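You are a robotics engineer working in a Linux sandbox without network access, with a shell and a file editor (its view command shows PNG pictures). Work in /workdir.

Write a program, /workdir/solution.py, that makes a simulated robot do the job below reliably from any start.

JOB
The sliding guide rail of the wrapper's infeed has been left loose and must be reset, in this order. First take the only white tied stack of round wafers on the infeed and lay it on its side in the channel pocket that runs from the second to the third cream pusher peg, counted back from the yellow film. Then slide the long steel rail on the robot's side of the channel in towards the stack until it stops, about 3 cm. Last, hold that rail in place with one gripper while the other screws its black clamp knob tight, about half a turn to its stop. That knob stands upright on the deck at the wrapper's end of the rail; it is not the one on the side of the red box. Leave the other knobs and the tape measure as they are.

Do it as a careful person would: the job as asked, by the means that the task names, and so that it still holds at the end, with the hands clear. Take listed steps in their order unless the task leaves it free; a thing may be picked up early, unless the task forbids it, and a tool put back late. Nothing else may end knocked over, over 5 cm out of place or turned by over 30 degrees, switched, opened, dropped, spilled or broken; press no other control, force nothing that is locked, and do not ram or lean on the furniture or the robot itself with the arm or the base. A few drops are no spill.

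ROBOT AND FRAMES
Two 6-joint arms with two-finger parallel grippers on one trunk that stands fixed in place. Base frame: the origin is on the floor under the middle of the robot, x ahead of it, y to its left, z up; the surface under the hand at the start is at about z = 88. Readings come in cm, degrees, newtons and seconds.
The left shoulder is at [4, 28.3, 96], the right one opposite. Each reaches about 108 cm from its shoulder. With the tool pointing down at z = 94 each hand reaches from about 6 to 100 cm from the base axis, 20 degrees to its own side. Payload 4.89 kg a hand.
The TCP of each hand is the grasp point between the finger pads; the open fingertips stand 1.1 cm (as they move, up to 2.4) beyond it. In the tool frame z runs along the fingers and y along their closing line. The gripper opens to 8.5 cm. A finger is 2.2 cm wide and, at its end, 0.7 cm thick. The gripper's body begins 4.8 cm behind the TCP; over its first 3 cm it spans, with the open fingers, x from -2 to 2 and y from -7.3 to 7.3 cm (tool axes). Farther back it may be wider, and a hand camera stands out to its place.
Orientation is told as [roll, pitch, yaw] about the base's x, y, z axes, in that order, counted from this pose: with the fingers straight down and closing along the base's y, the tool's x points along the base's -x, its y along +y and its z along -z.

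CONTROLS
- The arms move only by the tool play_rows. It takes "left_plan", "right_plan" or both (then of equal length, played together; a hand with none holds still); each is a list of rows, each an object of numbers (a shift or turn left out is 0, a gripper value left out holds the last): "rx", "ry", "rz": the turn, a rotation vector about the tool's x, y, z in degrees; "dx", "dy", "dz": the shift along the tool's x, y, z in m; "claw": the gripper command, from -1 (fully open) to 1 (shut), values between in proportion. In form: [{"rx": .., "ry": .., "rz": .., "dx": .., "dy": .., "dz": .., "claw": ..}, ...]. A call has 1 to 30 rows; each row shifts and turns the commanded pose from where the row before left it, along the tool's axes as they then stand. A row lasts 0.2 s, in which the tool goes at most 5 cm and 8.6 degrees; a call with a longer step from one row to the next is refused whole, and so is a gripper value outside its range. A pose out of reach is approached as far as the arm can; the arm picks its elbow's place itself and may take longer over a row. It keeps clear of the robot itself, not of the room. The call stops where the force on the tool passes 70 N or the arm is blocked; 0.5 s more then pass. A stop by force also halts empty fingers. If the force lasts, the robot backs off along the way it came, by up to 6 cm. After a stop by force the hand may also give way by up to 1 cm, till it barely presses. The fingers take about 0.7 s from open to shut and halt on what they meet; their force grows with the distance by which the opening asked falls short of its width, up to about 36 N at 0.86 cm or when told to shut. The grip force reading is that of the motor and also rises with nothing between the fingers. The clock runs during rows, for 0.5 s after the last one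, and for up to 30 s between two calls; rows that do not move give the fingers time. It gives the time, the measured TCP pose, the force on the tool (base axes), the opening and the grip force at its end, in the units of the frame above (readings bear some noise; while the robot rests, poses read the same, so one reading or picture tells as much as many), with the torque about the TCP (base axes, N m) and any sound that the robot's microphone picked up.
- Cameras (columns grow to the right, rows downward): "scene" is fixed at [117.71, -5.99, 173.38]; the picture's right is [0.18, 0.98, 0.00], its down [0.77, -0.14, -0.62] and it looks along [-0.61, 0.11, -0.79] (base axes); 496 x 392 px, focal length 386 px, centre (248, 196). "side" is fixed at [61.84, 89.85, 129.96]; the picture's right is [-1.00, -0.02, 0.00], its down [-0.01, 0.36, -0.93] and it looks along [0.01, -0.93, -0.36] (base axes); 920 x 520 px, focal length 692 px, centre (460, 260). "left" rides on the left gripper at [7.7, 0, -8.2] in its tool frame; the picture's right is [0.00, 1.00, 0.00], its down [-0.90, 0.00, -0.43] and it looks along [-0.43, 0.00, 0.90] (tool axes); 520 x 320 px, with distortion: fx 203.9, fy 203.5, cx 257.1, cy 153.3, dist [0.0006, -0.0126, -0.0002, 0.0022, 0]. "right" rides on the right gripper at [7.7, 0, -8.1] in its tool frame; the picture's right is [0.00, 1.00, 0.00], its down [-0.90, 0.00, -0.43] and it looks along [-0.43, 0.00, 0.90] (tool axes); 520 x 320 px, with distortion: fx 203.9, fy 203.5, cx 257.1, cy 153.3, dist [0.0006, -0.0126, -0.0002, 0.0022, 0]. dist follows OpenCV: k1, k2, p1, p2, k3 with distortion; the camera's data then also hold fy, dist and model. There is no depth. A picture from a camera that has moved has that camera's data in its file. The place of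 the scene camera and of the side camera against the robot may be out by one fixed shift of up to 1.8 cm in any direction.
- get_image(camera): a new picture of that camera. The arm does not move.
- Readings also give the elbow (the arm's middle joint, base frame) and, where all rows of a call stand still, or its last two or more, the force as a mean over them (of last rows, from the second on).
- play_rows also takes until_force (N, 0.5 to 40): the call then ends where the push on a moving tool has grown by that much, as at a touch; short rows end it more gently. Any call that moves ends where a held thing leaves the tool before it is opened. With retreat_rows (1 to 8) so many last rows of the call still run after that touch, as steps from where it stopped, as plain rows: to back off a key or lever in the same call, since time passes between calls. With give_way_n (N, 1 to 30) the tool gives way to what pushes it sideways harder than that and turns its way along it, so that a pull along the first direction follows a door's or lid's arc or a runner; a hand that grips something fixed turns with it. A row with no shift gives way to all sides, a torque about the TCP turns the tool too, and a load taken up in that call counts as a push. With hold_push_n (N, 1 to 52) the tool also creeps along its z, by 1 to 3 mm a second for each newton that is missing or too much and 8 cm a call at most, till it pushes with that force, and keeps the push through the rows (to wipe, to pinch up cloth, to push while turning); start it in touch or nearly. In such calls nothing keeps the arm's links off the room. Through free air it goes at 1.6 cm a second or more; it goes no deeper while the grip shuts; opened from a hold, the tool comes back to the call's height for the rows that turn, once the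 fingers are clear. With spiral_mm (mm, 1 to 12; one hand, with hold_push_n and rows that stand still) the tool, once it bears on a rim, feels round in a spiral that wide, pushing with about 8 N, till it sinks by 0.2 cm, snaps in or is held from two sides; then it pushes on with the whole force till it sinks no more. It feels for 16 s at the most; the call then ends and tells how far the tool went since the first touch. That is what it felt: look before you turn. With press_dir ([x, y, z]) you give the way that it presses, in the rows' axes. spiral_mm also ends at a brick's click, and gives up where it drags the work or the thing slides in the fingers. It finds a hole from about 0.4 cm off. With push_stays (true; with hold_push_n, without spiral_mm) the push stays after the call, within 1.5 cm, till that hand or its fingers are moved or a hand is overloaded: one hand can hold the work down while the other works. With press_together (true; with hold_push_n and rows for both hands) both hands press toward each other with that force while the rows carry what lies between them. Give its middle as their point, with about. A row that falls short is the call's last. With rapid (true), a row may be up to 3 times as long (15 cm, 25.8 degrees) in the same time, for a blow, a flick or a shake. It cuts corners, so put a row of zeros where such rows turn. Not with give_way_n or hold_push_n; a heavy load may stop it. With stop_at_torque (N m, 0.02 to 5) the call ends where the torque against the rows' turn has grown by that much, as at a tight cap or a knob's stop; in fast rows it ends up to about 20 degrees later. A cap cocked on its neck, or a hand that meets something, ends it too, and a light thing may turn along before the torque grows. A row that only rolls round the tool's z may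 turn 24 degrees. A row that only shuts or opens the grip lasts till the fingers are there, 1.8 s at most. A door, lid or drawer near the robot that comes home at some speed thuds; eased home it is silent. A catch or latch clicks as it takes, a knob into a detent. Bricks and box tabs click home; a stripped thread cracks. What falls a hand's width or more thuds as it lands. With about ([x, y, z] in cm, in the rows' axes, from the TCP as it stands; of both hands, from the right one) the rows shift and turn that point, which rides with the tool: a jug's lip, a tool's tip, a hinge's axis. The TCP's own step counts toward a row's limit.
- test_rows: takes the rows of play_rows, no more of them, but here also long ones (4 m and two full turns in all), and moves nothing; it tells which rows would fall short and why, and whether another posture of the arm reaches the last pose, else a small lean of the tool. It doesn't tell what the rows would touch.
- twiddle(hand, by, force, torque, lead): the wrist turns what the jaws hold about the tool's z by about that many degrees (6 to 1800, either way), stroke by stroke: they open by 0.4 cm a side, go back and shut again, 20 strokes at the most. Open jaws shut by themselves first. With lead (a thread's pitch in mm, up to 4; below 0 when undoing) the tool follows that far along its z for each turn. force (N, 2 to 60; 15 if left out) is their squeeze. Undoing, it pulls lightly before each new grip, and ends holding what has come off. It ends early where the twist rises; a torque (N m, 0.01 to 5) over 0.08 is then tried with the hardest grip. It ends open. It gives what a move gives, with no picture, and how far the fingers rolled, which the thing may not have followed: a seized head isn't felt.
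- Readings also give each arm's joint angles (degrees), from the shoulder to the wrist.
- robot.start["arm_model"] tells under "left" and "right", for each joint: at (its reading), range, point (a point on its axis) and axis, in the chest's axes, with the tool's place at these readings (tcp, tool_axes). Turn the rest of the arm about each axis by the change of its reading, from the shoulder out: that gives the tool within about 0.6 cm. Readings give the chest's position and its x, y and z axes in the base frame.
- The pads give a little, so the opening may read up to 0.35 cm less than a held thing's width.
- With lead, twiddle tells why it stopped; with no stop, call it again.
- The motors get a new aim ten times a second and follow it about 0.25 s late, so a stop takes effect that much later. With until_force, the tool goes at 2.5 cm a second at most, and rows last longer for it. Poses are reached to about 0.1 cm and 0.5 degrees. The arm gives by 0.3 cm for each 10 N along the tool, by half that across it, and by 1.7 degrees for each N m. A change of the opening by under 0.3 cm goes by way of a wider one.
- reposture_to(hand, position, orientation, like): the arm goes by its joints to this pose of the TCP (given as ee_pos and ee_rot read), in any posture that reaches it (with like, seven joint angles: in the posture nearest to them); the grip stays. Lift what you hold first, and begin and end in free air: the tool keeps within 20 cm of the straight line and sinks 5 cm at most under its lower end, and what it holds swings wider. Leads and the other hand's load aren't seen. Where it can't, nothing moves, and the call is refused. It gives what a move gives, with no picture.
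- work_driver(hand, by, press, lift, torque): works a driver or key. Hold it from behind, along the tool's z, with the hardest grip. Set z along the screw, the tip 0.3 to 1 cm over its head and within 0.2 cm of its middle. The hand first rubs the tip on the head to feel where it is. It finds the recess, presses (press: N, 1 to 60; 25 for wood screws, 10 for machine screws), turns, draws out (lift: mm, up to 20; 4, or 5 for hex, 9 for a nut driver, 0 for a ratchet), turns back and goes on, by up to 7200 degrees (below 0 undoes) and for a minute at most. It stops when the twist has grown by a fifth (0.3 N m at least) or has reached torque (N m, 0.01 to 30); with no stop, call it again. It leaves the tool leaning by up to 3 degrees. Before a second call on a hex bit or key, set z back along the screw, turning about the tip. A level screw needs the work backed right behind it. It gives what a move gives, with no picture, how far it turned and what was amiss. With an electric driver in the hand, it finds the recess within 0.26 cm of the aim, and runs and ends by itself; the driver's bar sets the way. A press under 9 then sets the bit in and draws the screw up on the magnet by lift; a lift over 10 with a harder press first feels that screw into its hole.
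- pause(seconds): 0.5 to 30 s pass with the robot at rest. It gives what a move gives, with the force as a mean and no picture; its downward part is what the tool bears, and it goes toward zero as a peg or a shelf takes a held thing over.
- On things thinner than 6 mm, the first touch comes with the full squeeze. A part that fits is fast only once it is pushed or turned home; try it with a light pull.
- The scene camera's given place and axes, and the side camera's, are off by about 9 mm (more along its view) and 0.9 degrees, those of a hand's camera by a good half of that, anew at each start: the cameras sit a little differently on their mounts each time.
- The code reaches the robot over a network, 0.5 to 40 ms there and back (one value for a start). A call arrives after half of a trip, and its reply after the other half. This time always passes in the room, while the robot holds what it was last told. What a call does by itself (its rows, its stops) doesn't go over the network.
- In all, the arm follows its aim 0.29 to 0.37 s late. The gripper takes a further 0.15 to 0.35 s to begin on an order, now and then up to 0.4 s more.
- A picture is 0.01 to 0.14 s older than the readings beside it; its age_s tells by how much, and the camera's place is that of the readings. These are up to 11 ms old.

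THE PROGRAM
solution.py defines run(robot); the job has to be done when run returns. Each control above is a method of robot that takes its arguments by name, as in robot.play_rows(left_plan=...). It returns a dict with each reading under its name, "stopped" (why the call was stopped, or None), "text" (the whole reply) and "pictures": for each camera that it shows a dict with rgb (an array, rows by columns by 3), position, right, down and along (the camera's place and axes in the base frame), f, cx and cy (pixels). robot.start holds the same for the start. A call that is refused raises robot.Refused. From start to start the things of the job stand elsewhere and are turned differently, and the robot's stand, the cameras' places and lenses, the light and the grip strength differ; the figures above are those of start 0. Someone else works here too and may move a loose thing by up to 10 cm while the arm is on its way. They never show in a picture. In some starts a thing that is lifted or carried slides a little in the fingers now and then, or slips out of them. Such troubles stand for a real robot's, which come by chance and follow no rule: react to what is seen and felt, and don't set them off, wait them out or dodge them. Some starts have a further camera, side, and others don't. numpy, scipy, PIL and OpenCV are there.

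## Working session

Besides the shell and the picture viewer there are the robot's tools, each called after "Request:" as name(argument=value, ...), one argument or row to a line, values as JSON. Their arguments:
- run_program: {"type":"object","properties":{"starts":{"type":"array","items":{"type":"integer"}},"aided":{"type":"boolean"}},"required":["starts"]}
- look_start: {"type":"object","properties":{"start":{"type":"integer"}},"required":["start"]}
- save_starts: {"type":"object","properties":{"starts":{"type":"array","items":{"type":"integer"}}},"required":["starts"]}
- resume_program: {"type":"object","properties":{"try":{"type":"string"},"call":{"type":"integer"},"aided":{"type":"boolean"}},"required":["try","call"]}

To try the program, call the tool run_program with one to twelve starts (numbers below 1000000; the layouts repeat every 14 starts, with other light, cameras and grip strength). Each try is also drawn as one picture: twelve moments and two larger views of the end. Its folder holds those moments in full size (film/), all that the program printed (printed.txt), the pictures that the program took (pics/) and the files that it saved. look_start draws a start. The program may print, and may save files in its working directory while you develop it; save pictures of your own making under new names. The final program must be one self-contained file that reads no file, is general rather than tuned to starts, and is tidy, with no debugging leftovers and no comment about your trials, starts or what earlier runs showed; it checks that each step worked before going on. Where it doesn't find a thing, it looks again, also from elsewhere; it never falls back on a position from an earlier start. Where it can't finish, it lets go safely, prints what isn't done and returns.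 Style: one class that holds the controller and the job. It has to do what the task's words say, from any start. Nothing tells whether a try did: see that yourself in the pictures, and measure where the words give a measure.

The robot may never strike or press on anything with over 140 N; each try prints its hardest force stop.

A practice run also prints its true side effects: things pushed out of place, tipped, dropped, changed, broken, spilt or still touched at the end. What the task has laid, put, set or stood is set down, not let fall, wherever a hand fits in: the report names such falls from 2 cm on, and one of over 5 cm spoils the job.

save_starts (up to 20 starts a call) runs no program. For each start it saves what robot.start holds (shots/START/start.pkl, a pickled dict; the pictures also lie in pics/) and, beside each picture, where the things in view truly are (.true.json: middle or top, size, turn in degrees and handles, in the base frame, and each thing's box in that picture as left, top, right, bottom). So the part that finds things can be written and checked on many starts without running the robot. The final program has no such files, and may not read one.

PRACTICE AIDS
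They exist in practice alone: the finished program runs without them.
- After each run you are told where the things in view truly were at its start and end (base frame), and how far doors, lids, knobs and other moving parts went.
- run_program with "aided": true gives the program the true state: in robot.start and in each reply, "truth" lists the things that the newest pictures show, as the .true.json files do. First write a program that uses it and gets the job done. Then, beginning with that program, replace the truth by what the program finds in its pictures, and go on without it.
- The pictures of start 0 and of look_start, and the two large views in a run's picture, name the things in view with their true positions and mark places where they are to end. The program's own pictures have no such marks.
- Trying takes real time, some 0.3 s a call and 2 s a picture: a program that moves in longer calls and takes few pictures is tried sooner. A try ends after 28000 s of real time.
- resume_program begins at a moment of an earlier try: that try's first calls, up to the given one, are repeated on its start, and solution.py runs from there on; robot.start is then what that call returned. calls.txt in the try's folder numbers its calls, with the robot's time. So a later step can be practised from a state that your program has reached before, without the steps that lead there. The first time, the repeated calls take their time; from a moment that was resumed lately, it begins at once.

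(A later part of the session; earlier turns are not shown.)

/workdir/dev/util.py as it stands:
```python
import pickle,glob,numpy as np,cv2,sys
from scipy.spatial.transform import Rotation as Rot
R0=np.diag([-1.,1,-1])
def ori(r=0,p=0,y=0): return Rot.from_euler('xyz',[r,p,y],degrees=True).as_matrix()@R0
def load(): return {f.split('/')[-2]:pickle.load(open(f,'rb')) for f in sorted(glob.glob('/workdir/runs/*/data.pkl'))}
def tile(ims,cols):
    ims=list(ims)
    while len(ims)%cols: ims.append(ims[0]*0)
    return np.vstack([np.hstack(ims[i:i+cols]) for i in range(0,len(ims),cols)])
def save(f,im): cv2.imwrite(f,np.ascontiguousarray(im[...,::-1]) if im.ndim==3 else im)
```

View /tmp/a.png

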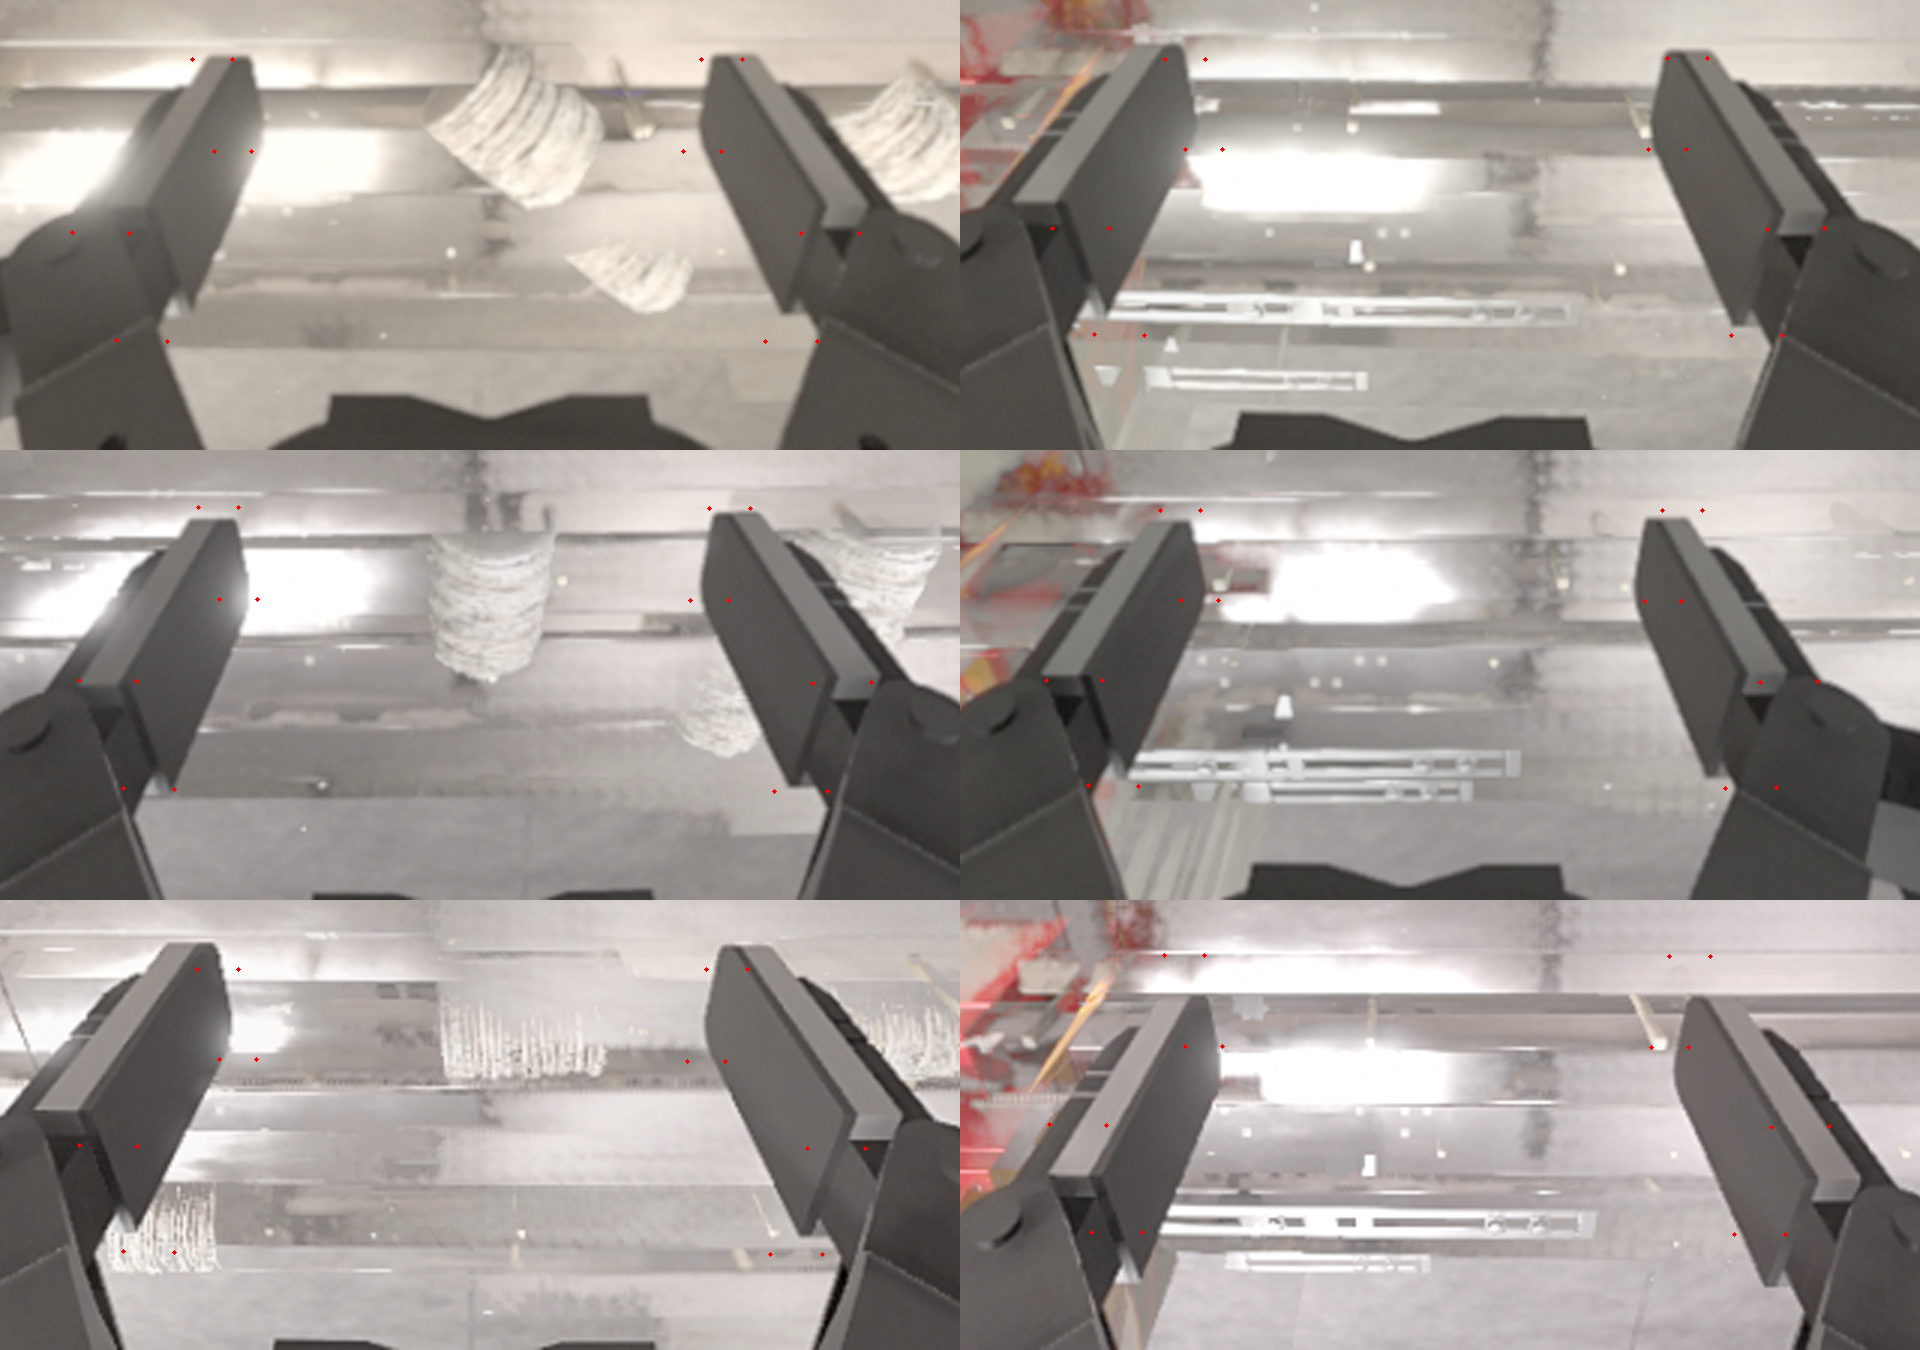

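```bash
cd /workdir; cat >> dev/util.py <<'E'
def proj(p,P):
    K=np.array([[p['f'],0,p['cx']],[0,p.get('fy',p['f']),p['cy']],[0,0,1]])
    C=np.array([p['right'],p['down'],p['along']])
    return cv2.projectPoints((np.array(P,float).reshape(-1,3)-p['position'])@C.T,np.zeros(3),np.zeros(3),K,p.get('dist',np.zeros(5)))[0][:,0]
def thing(d,key):
    for s in d['shots']:
        for t in s['truth']:
            if key in t['name']: return t
E
cat > /tmp/t.py <<'E'
sys_path=__import__('sys').path.insert(0,'/workdir/dev')
from util import *
D=load(); out=[]
for name,d in D.items():
  row=[]
  for s in d['shots']:
    if s['cam']=='left' and s['tag'] in 'ABCD':
      u,v=proj(s['pic'],thing(d,'stack')['centre'])[0]
      row.append(cv2.resize(cv2.getRectSubPix(s['pic']['rgb'],(130,130),(u,v)),(260,260),interpolation=cv2.INTER_CUBIC))
  out.append(np.vstack(row))
save('/tmp/a.png',np.hstack(out))
E
rm /tmp/a.png; python3 /tmp/t.py
```

```text
(no output)
```

View /tmp/a.png

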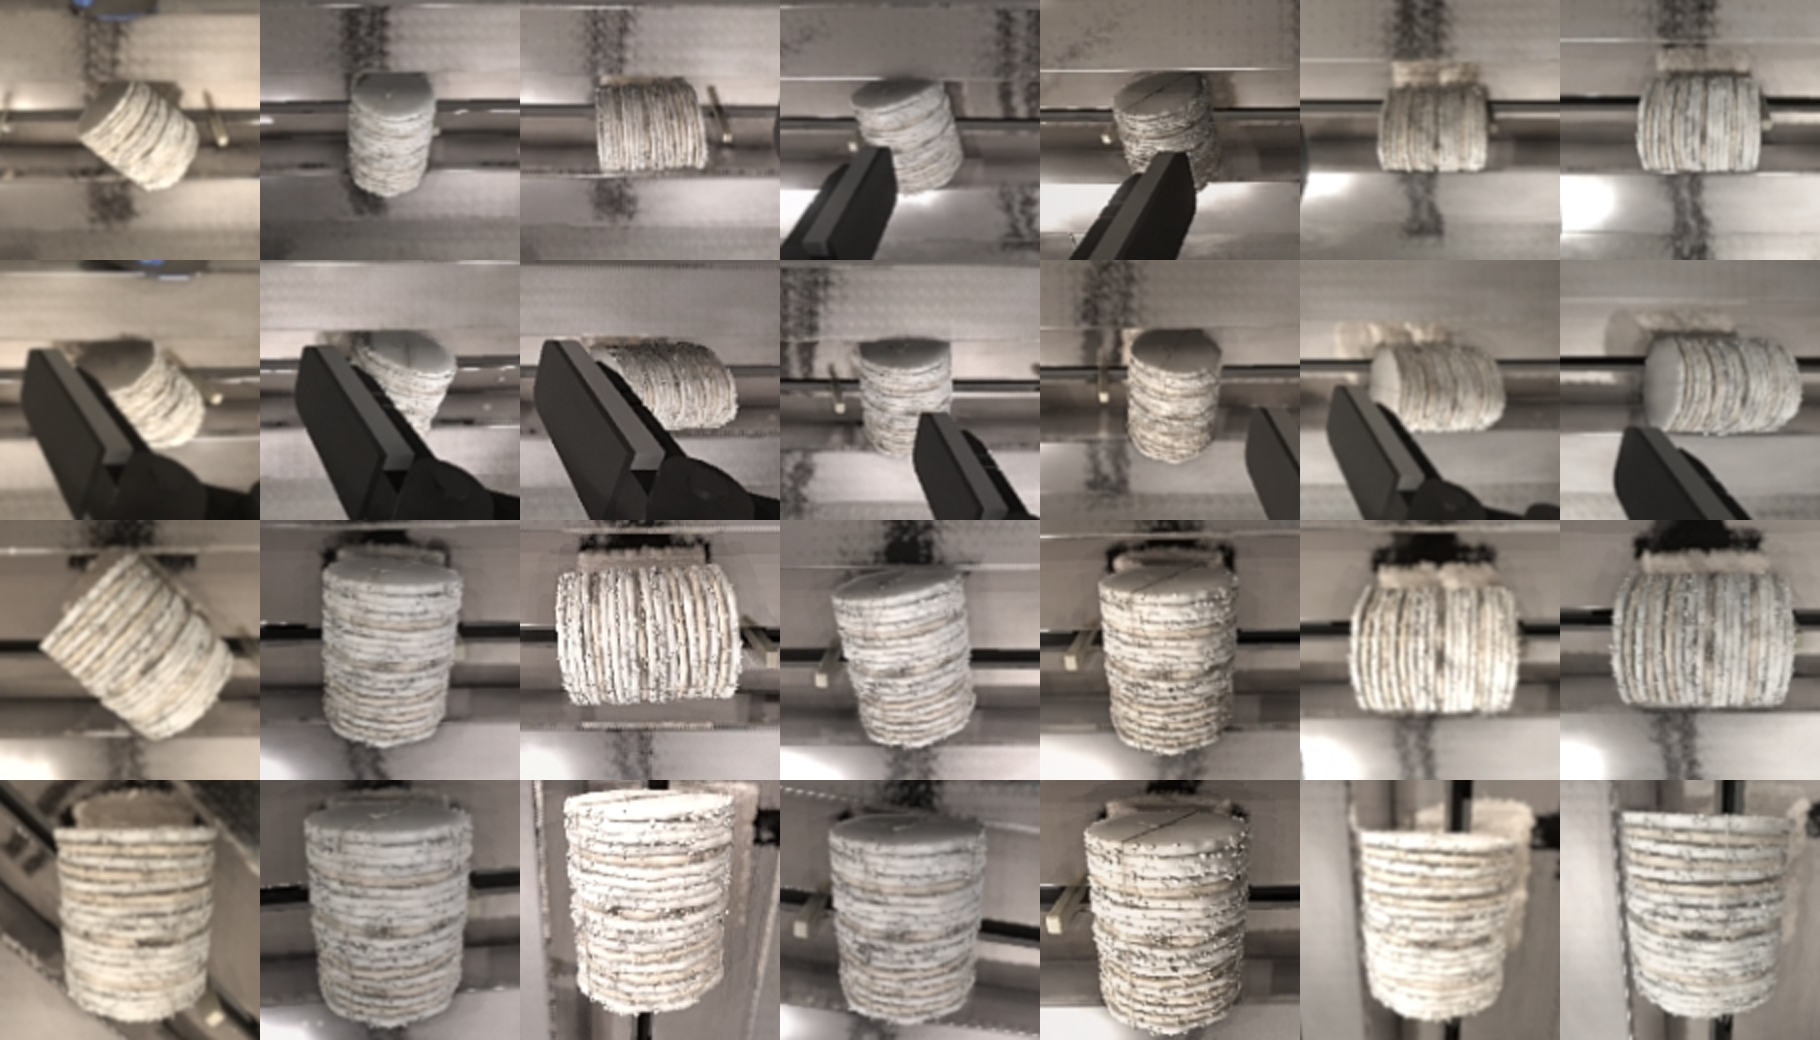

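```bash
cd /workdir; cat > /tmp/cal.py <<'E'
sys_path=__import__('sys').path.insert(0,'/workdir/dev')
from util import *
from scipy.optimize import least_squares
from scipy.ndimage import map_coordinates
D=load()
def project(p,Pc):
    x,y=Pc[...,0]/Pc[...,2],Pc[...,1]/Pc[...,2]
    k1,k2,p1,p2,k3=p['dist']; r=x*x+y*y; g=1+r*(k1+r*(k2+r*k3))
    return np.stack([p['cx']+p['f']*(x*g+2*p1*x*y+p2*(r+2*x*x)),p['cy']+p['fy']*(y*g+p1*(r+2*y*y)+2*p2*x*y)],-1)
def segs(h,m):
    tip,inn,out,xf,xb,tin,px,pz=m
    S=[((xf,h+0.55,tip),(xf,h+0.2,tip),4),((0.8,h+tin,tip),(-0.7,h+tin,tip),8),((xb,h+inn,tip-0.5),(xb,h+inn,tip-3.3),14),
       ((xf,h+out,tip-0.6),(xf,h+out,tip-0.15),4)]
    P=[];T=[];I=[]
    for k,(a,b,n) in enumerate(S):
        a=np.array(a);b=np.array(b)
        for s in (1,-1):
            f=np.array([1,s,1])
            P.append(np.linspace(a,b,n)*f); T.append(np.tile((b-a)*f*s/np.linalg.norm(b-a),(n,1))); I+= [k]*n
    return np.vstack(P),np.vstack(T),np.array(I)
def samp(im,uv): return map_coordinates(im,[uv[...,1],uv[...,0]],order=1,mode='nearest')
def cal(p,c,C,gray,h,m):
    P,T,I=segs(h,m)
    def uvn(q,P=P):
        A=Rot.from_rotvec(np.radians(q[3:])).as_matrix()@C
        uv=project(p,(P-c-q[:3])@A.T); t=project(p,(P+0.01*T-c-q[:3])@A.T)-uv; t/=np.linalg.norm(t,axis=1)[:,None]
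        return uv,np.stack([-t[:,1],t[:,0]],1)
    uv,n=uvn(np.zeros(6))
    g=np.arange(-1.1,1.11,0.1); G=np.stack(np.meshgrid(g,g,g),-1).reshape(-1,1,3)
    U=project(p,(P-c-G)@C.T); L=np.log(cv2.GaussianBlur(gray,(0,0),1)+20)
    sc=np.clip(samp(L,U+2*n)-samp(L,U-2*n),-.4,.4).mean(1)
    q=np.r_[G[sc.argmax(),0],0,0,0]
    o=np.arange(-3,3.01,0.1); B=cv2.GaussianBlur(gray,(0,0),0.7)
    for it in range(2):
        uv,n=uvn(q); U=uv[:,None]+o[None,:,None]*n[:,None]
        gr=samp(B,U+n[:,None]*0.7)-samp(B,U-n[:,None]*0.7)
        w=np.maximum(gr-0.6*gr.max(1,keepdims=True),0)+1e-9
        e=uv+n*((w*o).sum(1)/w.sum(1))[:,None]
        f=lambda q:np.r_[((uvn(q)[0]-e)*n).sum(1)/0.6,q[:3]/0.4,q[3:]/0.35]
        q=least_squares(f,q,loss='soft_l1').x
    return q,sc.max(),((e-uvn(q)[0])*n).sum(1),I,uvn(q)[0]
if __name__=='__main__':
  m=[1.1,0,0.75,1.1,-1.1,0.1,0,0]; Q=[];Rs=[];out=[]
  for name,d in D.items():
    for h in ('left','right'):
      s=d['start']; p=s['pictures'][h]; R=ori(*s[h+'_ee_rot']); t=np.array(s[h+'_ee_pos'])
      C=np.array([p['right'],p['down'],p['along']])@R; c=R.T@(p['position']-t)
      gray=np.max([x['pic']['rgb'].mean(2) for x in d['shots'] if x['cam']==h and x['tag'] in 'ABC']+[p['rgb'].mean(2)],0).astype(np.float32)
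      q,sc,r,I,uv=cal(p,c,C,gray,s[h+'_grip_width']/2,m); Q.append(q); Rs.append([r[I==k].mean() for k in range(I.max()+1)])
      print(name,h,q.round(2),round(sc,2),r.std().round(2),np.round(Rs[-1],2))
      im=cv2.cvtColor(cv2.resize(gray[180:,120:400],None,fx=3,fy=3,interpolation=cv2.INTER_CUBIC).clip(0,255).astype(np.uint8),cv2.COLOR_GRAY2RGB)
      for u in uv: cv2.circle(im,tuple(((u-[120,180]+.5)*3-.5).round().astype(int)),1,(255,0,0),-1)
      out.append(im)
  print(np.mean(Q,0).round(2),np.std(Q,0).round(2),np.mean(Rs,0).round(2))
  save('/tmp/a.png',tile(out[4:8],2))
E
rm /tmp/a.png; python3 /tmp/cal.py
```

```text
006_start1 left [-0.77 -0.22 -0.86 -4.42 -0.05 -0.46] 0.36 1.02 [-1.95  0.74 -0.71 -0.23]
006_start1 right [-1.13  0.21 -0.2  -3.65 -0.1   0.14] 0.36 1.05 [-1.73  0.84 -0.56 -0.22]
006_start2 left [-0.68 -0.05 -0.36 -3.71 -0.19 -0.82] 0.36 1.11 [-2.82  0.53 -0.69 -0.37]
006_start2 right [-0.42  0.2  -0.74 -3.82 -0.22 -0.39] 0.38 1.02 [-2.45  0.65 -0.63 -0.23]
006_start3 left [-1.56  0.02  0.03 -3.8  -0.4  -0.17] 0.36 1.12 [-2.15  0.79 -0.59 -0.25]
006_start3 right [-0.24 -0.09  0.2  -3.57  0.16 -0.71] 0.35 1.16 [-1.49  0.98 -0.62 -0.86]
006_start4 left [-0.03  0.13 -1.26 -3.9  -0.21 -0.3 ] 0.39 0.94 [-1.43  0.82 -0.63 -0.26]
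006_start4 right [ 0.57  0.1  -2.2  -4.25 -0.21 -0.12] 0.33 0.89 [-1.92  0.62 -0.6  -0.14]
006_start5 left [-0.2   0.14 -0.09 -3.25  0.11 -1.01] 0.35 1.16 [-1.82  1.06 -0.63 -0.57]
006_start5 right [-0.09 -0.44 -0.46 -2.54 -0.04 -1.11] 0.32 0.98 [-0.97  0.61 -0.46 -0.79]
006_start6 left [-0.32 -0.28 -1.71 -4.67  0.03 -0.16] 0.4 0.93 [-2.07  0.59 -0.71 -0.34]
006_start6 right [-0.27  0.44 -0.46 -2.7  -0.6  -0.76] 0.37 1.06 [-1.59  0.89 -0.55 -0.28]
006_start7 left [-1.22 -0.5   0.02 -3.61  0.32 -0.05] 0.38 1.05 [-2.24  0.67 -0.68 -0.31]
006_start7 right [-0.64 -0.17  0.36 -3.79  0.09 -0.81] 0.34 1.11 [-2.66  0.6  -0.63 -0.2 ]
[-0.5  -0.04 -0.55 -3.69 -0.09 -0.48] [0.53 0.26 0.71 0.56 0.23 0.38] [-1.95  0.74 -0.62 -0.36]
```

View /tmp/a.png

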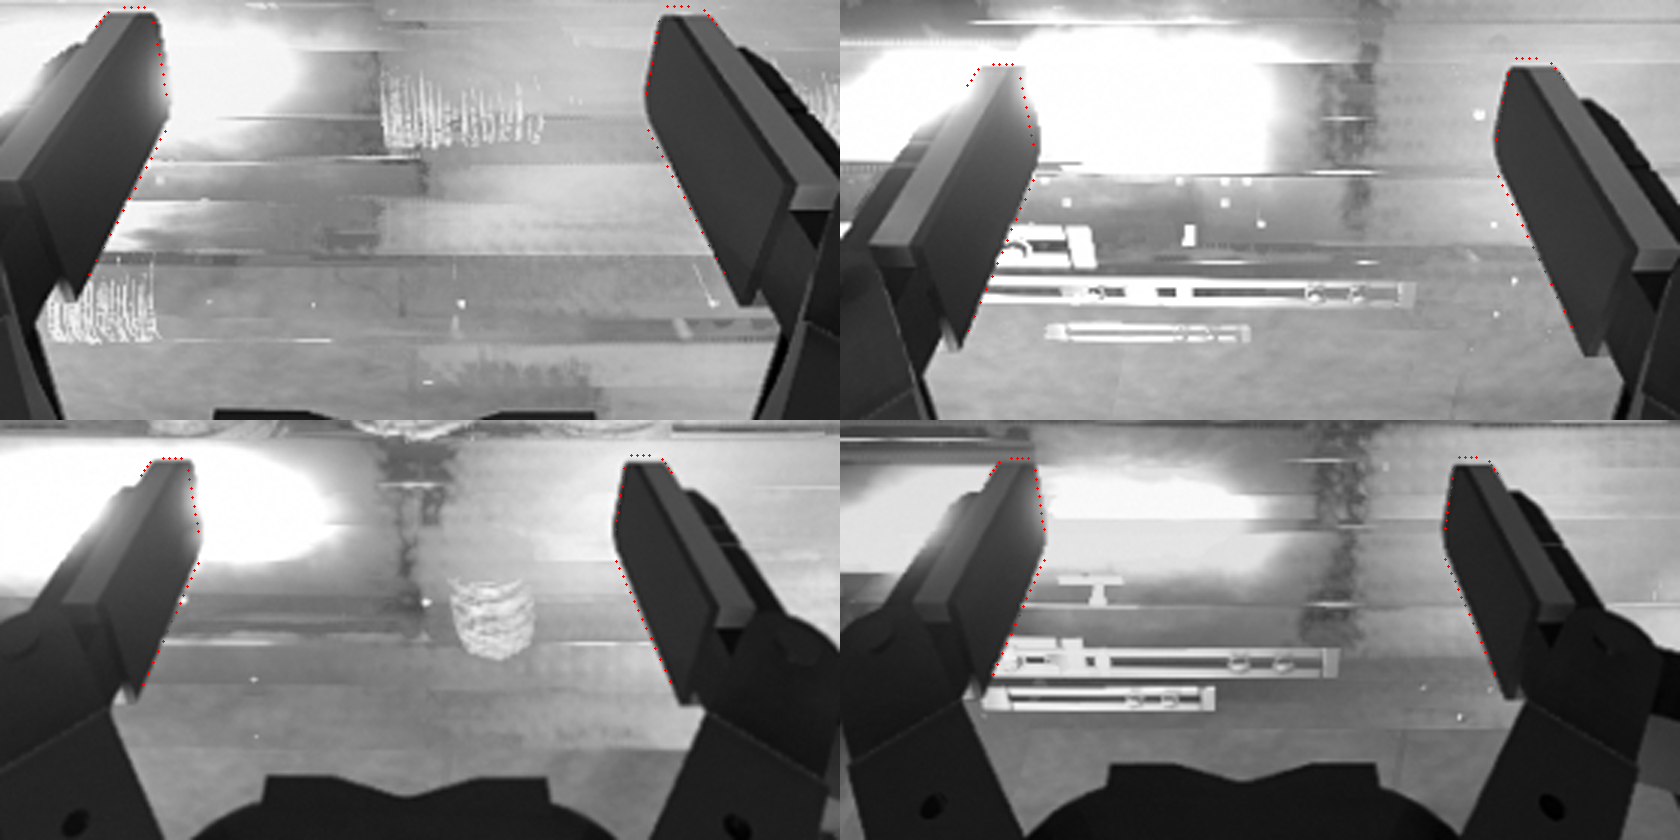

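```bash
cd /workdir; cat > /tmp/cal2.py <<'E'
import sys; sys.path.insert(0,'/tmp')
from cal import *
cams=[]
def add(s,h,pics):
    p=s['pictures'][h]; R=ori(*s[h+'_ee_rot']); t=np.array(s[h+'_ee_pos'])
    C=np.array([p['right'],p['down'],p['along']])@R; c=R.T@(p['position']-t)
    cams.append((p,c,C,np.max([x['rgb'].mean(2) for x in pics+[p]],0).astype(np.float32),s[h+'_grip_width']/2))
for name,d in D.items():
    for h in ('left','right'): add(d['start'],h,[x['pic'] for x in d['shots'] if x['cam']==h and x['tag'] in 'ABC'])
for n in [0]+list(range(8,20)):
    s=pickle.load(open(f'/workdir/shots/{n}/start.pkl','rb'))
    for h in ('left','right'): add(s,h,[])
m=np.array([1.0,0.1,0.7,1.05,-1.05,0.15,0,0])
for rnd in range(4):
    obs=[];Q=[]
    for p,c,C,g,h in cams:
        q,sc,r,I,uv=cal(p,c,C,g,h,m)
        P,T,I=segs(h,m); A=Rot.from_rotvec(np.radians(q[3:])).as_matrix()@C
        t=project(p,(P+0.01*T-c-q[:3])@A.T)-uv; t/=np.linalg.norm(t,axis=1)[:,None]; n=np.stack([-t[:,1],t[:,0]],1)
        obs.append((uv+n*r[:,None],n,r.std(),sc)); Q.append(q)
    Q=np.array(Q); print(rnd,m.round(3),Q.mean(0).round(2),Q.std(0).round(2),np.median([o[2] for o in obs]).round(2),np.max([o[2] for o in obs]).round(2))
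    def f(x):
        mm=np.r_[x[:6],0,0]; out=[(x[3:5]-[1.1,-1.1])/0.05]
        for (p,c,C,g,h),(e,n,_,_),q in zip(cams,obs,x[6:].reshape(-1,6)):
            A=Rot.from_rotvec(np.radians(q[3:])).as_matrix()@C
            r=((project(p,(segs(h,mm)[0]-c-q[:3])@A.T)-e)*n).sum(1)/0.6
            out+=[np.sign(r)*np.sqrt(2*(np.sqrt(1+r*r)-1)),q[:3]/0.3,q[3:]/0.3]
        return np.concatenate(out)
    from scipy.sparse import lil_matrix
    N=len(cams); k=len(I)+6; S=lil_matrix((2+N*k,6+6*N)); S[:,:6]=1
    for i in range(N): S[2+i*k:2+(i+1)*k,6+6*i:12+6*i]=1
    x=least_squares(f,np.r_[m[:6],Q.ravel()],jac_sparsity=S,max_nfev=30,x_scale='jac').x; m[:6]=x[:6]
print(Q[:14].round(2)); print(np.linalg.norm(Q[:,:3],axis=1).round(2))
E
time python3 /tmp/cal2.py
```

```text
0 [ 1.    0.1   0.7   1.05 -1.05  0.15  0.    0.  ] [ 0.2   0.02 -0.39 -0.23 -0.09 -0.19] [0.47 0.28 0.56 0.88 0.35 0.33] 1.02 1.28
1 [ 0.952 -0.062  0.671  1.001 -0.951 -0.076  0.     0.   ] [-0.01 -0.    0.03  0.16 -0.11 -0.07] [0.43 0.26 0.54 0.26 0.3  0.35] 0.49 0.97
2 [ 0.827 -0.043  0.648  1.061 -1.013 -0.133  0.     0.   ] [-0.04  0.    0.01  0.01 -0.1  -0.08] [0.43 0.27 0.54 0.19 0.29 0.37] 0.49 0.97
3 [ 0.818 -0.043  0.647  1.065 -1.017 -0.134  0.     0.   ] [-0.05 -0.   -0.   -0.02 -0.1  -0.08] [0.43 0.27 0.54 0.2  0.28 0.37] 0.49 0.93
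[[-0.27 -0.26 -0.21 -0.14 -0.14 -0.22]
 [-0.72  0.16  0.31  0.03 -0.07  0.63]
 [-0.28 -0.06  0.26 -0.03 -0.28 -0.83]
 [ 0.02  0.22 -0.09 -0.03 -0.08 -0.39]
 [-1.16  0.01  0.55 -0.03 -0.25  0.11]
 [ 0.11 -0.12  0.68 -0.08  0.3  -0.21]
 [ 0.44  0.09 -0.63  0.   -0.22  0.03]
 [ 1.09  0.05 -1.45 -0.07 -0.32  0.14]
 [ 0.12  0.1   0.38 -0.01  0.2  -0.56]
 [ 0.17 -0.64 -0.04  0.07 -0.56 -0.18]
 [ 0.28 -0.33 -0.9  -0.08 -0.22 -0.09]
 [ 0.02  0.41 -0.02  0.18 -0.44 -0.23]
 [-0.85 -0.54  0.56  0.05  0.19  0.13]
 [-0.28 -0.2   0.95 -0.04 -0.08 -0.64]]
[0.43 0.8  0.38 0.24 1.28 0.7  0.77 1.81 0.41 0.66 1.   0.41 1.15 1.01
 0.26 1.12 0.63 0.63 0.59 0.69 0.63 0.44 0.84 0.32 0.5  0.76 0.39 0.41
 0.63 0.51 0.6  0.74 0.9  0.38 0.85 0.78 0.52 0.63 0.43 0.77]
real	1m4.489s
user	1m0.460s
sys	0m4.101s
```

```bash
cd /workdir; cat > dev/vision0.py <<'E'
import numpy as np
import cv2
from types import SimpleNamespace
from scipy.optimize import least_squares, minimize
from scipy.ndimage import map_coordinates
from scipy.spatial.transform import Rotation

HANDS = ('left', 'right')
TOOL_DOWN = np.diag([-1.0, 1.0, -1.0])
PAD_OUTLINE = (((1.065, 0.50, 0.82), (1.065, 0.10, 0.82), 4),
               ((0.80, -0.134, 0.82), (-0.70, -0.134, 0.82), 8),
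               ((-1.017, -0.043, 0.32), (-1.017, -0.043, -2.48), 14),
               ((1.065, 0.647, 0.22), (1.065, 0.647, 0.67), 4))


class V:
    def __init__(self, start):
        self.state = start
        self.mounts = {hand: np.zeros(6) for hand in HANDS}

    def measured(self, hand):
        turn = Rotation.from_euler('xyz', self.state[hand + '_ee_rot'], degrees=True)
        return np.array(self.state[hand + '_ee_pos'], float), turn.as_matrix() @ TOOL_DOWN

    def make_view(self, hand, picture):
        rgb = picture['rgb'].astype(np.float32)
        return SimpleNamespace(hand=hand, picture=picture, rgb=rgb, grey=rgb.mean(axis=2))

    @staticmethod
    def camera_pose(picture, mount):
        axes = np.array([picture['right'], picture['down'], picture['along']], float)
        place = np.array(picture['position'], float) + mount[:3] @ axes
        return place, Rotation.from_rotvec(mount[3:], degrees=True).as_matrix() @ axes

    @staticmethod
    def lens(picture, points):
        depth = np.maximum(points[..., 2], 1e-3)
        x, y = points[..., 0] / depth, points[..., 1] / depth
        k1, k2, p1, p2, k3 = picture.get('dist', np.zeros(5))
        r2 = np.minimum(x * x + y * y, 3.0)
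        gain = 1 + r2 * (k1 + r2 * (k2 + r2 * k3))
        u = x * gain + 2 * p1 * x * y + p2 * (r2 + 2 * x * x)
        v = y * gain + 2 * p2 * x * y + p1 * (r2 + 2 * y * y)
        return np.stack([picture['cx'] + picture['f'] * u, picture['cy'] + picture.get('fy', picture['f']) * v], -1)

    def project(self, view, points):
        place, axes = self.camera_pose(view.picture, self.mounts[view.hand])
        return self.lens(view.picture, (points - place) @ axes.T)

    @staticmethod
    def sample(image, pixels):
        return map_coordinates(image, [pixels[..., 1], pixels[..., 0]], order=1, mode='constant', cval=np.nan)

    def calibrate(self, hand, views):
        picture = self.state['pictures'][hand]
        tcp, tool = self.measured(hand)
        half = self.state[hand + '_grip_width'] / 2
        points, ahead = [], []
        for first, last, count in PAD_OUTLINE:
            for side in (1, -1):
                edge = (np.linspace(first, last, count) + [0, half, 0]) * [1, side, 1]
                points.append(edge)
                ahead.append(edge + 0.01 * side * (edge[-1] - edge[0]))
        points, ahead = (tcp + np.vstack(p) @ tool.T for p in (points, ahead))

        def outline(mount):
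            place, axes = self.camera_pose(picture, mount)
            pixels = self.lens(picture, (points - place) @ axes.T)
            along = self.lens(picture, (ahead - place) @ axes.T) - pixels
            return pixels, along[:, ::-1] * [-1, 1] / np.linalg.norm(along, axis=1, keepdims=True)

        grey = cv2.GaussianBlur(np.max([view.grey for view in views], axis=0), (0, 0), 0.7)
        place, axes = self.camera_pose(picture, np.zeros(6))
        across, deep = np.arange(-1.2, 1.21, 0.1), np.arange(-2.6, 2.61, 0.2)
        shifts = np.stack(np.meshgrid(across, across, deep), -1).reshape(-1, 1, 3)
        pixels, normals = self.lens(picture, (points - place) @ axes.T - shifts), outline(np.zeros(6))[1]
        level = np.log(grey + 20)
        contrast = self.sample(level, pixels + 2 * normals) - self.sample(level, pixels - 2 * normals)
        contrast = np.nan_to_num(contrast).clip(-0.4, 0.4).mean(axis=1)
        mount = np.r_[shifts[contrast.argmax(), 0], 0, 0, 0]
        offsets = np.arange(-3, 3.01, 0.1)
        spread = np.array([0.3, 0.3, 0.7, 0.3, 0.3, 0.3])
        for _ in range(2):
            pixels, normals = outline(mount)
            step = 0.7 * normals[:, None]
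            probes = pixels[:, None] + offsets[:, None] * normals[:, None]
            rise = np.nan_to_num(self.sample(grey, probes + step) - self.sample(grey, probes - step))
            weight = np.maximum(rise - 0.6 * rise.max(axis=1, keepdims=True), 0) + 1e-9
            edges = pixels + normals * (weight @ offsets / weight.sum(axis=1))[:, None]
            mount = least_squares(lambda m: np.r_[((outline(m)[0] - edges) * normals).sum(axis=1) / 0.8, m / spread],
                                  mount, loss='soft_l1').x
        self.mounts[hand] = mount
        return contrast.max()
E
cat > /tmp/t.py <<'E'
sys_path=__import__('sys').path.insert(0,'/workdir/dev')
from util import *
from vision0 import *
D=load(); out=[]
for name,d in D.items():
  v=V(d['start']); views={(s['cam'],s['tag']):v.make_view(s['cam'],s['pic']) for s in d['shots']}
  for h in HANDS: print(name,h,round(v.calibrate(h,[views[h,t] for t in 'ABC']+[v.make_view(h,d['start']['pictures'][h])]),2),v.mounts[h].round(2))
  k=np.array(thing(d,'head clamp')['centre']); row=[]
  for tag,c in [(t,[k[0],k[1],91.7]) for t in 'ABDE']+[('C',[k[0]+17.2,k[1]+y,91.8]) for y in (15.5,37)]:
    g=np.linspace(-3.2,3.2,161); P=np.stack(np.meshgrid(g,g,indexing='ij')+(np.zeros((161,161)),),-1)+c
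    uv=v.project(views['right',tag],P).astype(np.float32)
    im=cv2.remap(views['right',tag].picture['rgb'],uv[...,0],uv[...,1],cv2.INTER_CUBIC)
    im=(255*(im/255.)**0.7).astype(np.uint8)
    cv2.circle(im,(80,80),50 if tag!='C' else 18,(255,0,0),1); im[80,80]=[255,0,0]; row.append(im)
  out.append(np.vstack(row))
save('/tmp/a.png',np.hstack(out))
E
rm /tmp/a.png; time python3 /tmp/t.py
```

```text
006_start1 left 0.39 [-0.25  0.32 -0.06 -0.06 -0.09 -0.22]
006_start1 right 0.38 [ 0.17  0.52  0.59  0.05 -0.04  0.58]
006_start2 left 0.39 [-0.04  0.14  0.36 -0.01 -0.2  -0.83]
006_start2 right 0.4 [ 0.21  0.02 -0.09 -0.02 -0.1  -0.36]
006_start3 left 0.39 [ 0.03  0.8   1.    0.   -0.15  0.07]
006_start3 right 0.35 [-0.15 -0.39  0.57 -0.07  0.17 -0.16]
006_start4 left 0.39 [ 0.1  -0.12 -0.76 -0.02 -0.15  0.01]
006_start4 right 0.39 [ 0.1  -0.36 -1.78 -0.08 -0.16  0.08]
006_start5 left 0.37 [ 0.07 -0.27  0.29 -0.03  0.07 -0.5 ]
006_start5 right 0.36 [-0.58 -0.13 -0.12  0.02 -0.31 -0.27]
006_start6 left 0.4 [-0.3   0.13 -0.93 -0.03 -0.11 -0.12]
006_start6 right 0.38 [ 0.43  0.   -0.03  0.09 -0.35 -0.26]
006_start7 left 0.4 [-0.54  0.52  0.88  0.06  0.15  0.12]
006_start7 right 0.39 [-0.2  -0.16  0.98 -0.04 -0.07 -0.63]
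real	0m7.352s
user	0m6.613s
sys	0m0.846s
```

View /tmp/a.png

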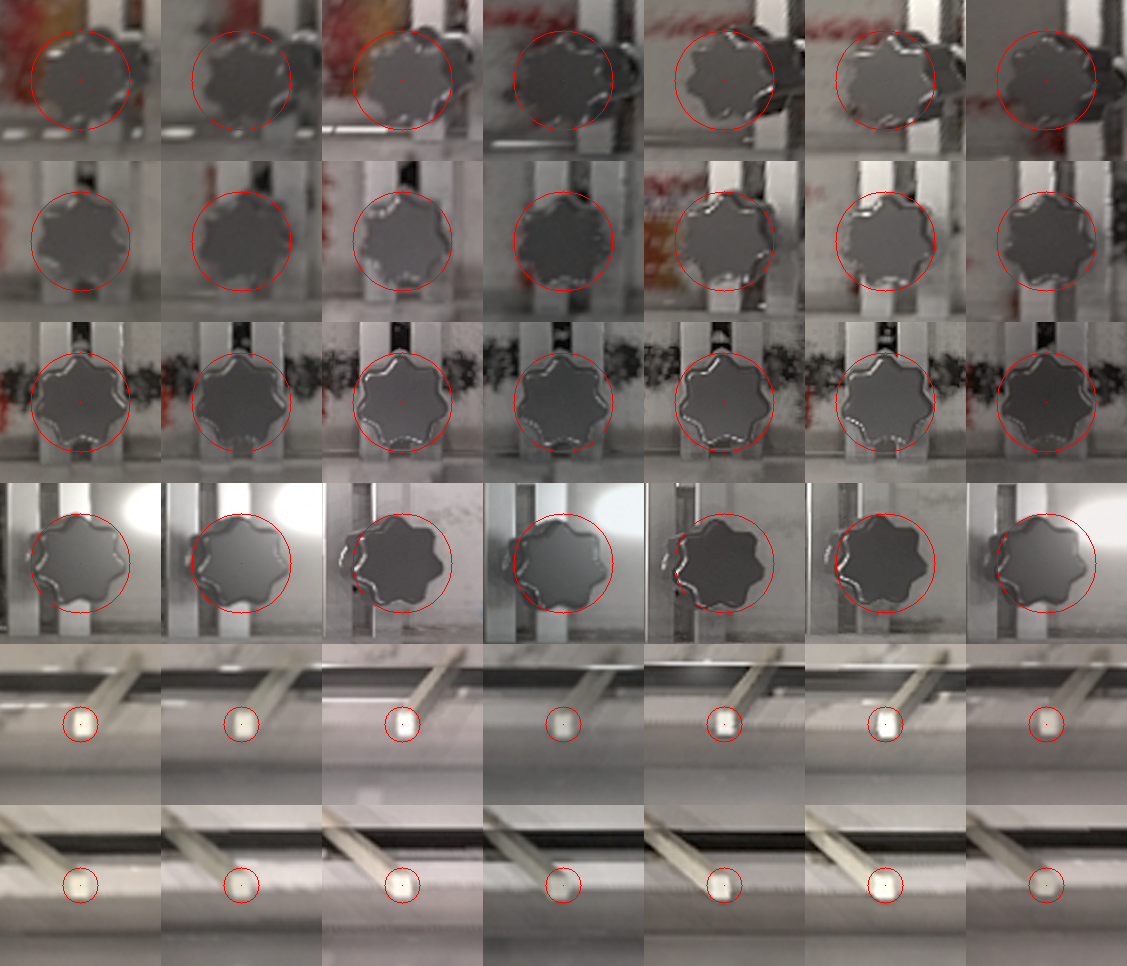

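```bash
cd /workdir
cat > /tmp/t.py <<'E'
sys_path=__import__('sys').path.insert(0,'/workdir/dev')
from util import *
from vision0 import *
D=load(); out=[]
for name,d in list(D.items())[:7:2]:
  v=V(d['start']); views={(s['cam'],s['tag']):v.make_view(s['cam'],s['pic']) for s in d['shots']}
  for h in HANDS: v.calibrate(h,[views[h,t] for t in 'ABC']+[v.make_view(h,d['start']['pictures'][h])])
  k=np.array(thing(d,'head clamp')['centre']); row=[]
  for key in [('right','B'),('right','C')]:
    P=np.stack(np.meshgrid(np.arange(k[0]-4,k[0]+30,0.125),np.arange(k[1]-35,k[1]+65,0.125),indexing='ij'),-1); P=np.dstack([P,np.full(P.shape[:2],88.)])
    uv=v.project(views[key],P).astype(np.float32)
    im=cv2.remap(views[key].picture['rgb'],uv[...,0],uv[...,1],cv2.INTER_CUBIC)
    im[int(21.2*8),::12]=[0,255,0]; row.append(im)
  out.append(np.hstack(row))
save('/tmp/a.png',np.vstack(out))
E
rm /tmp/a.png; time python3 /tmp/t.py
```

```text
real	0m4.284s
user	0m3.914s
sys	0m0.600s
```

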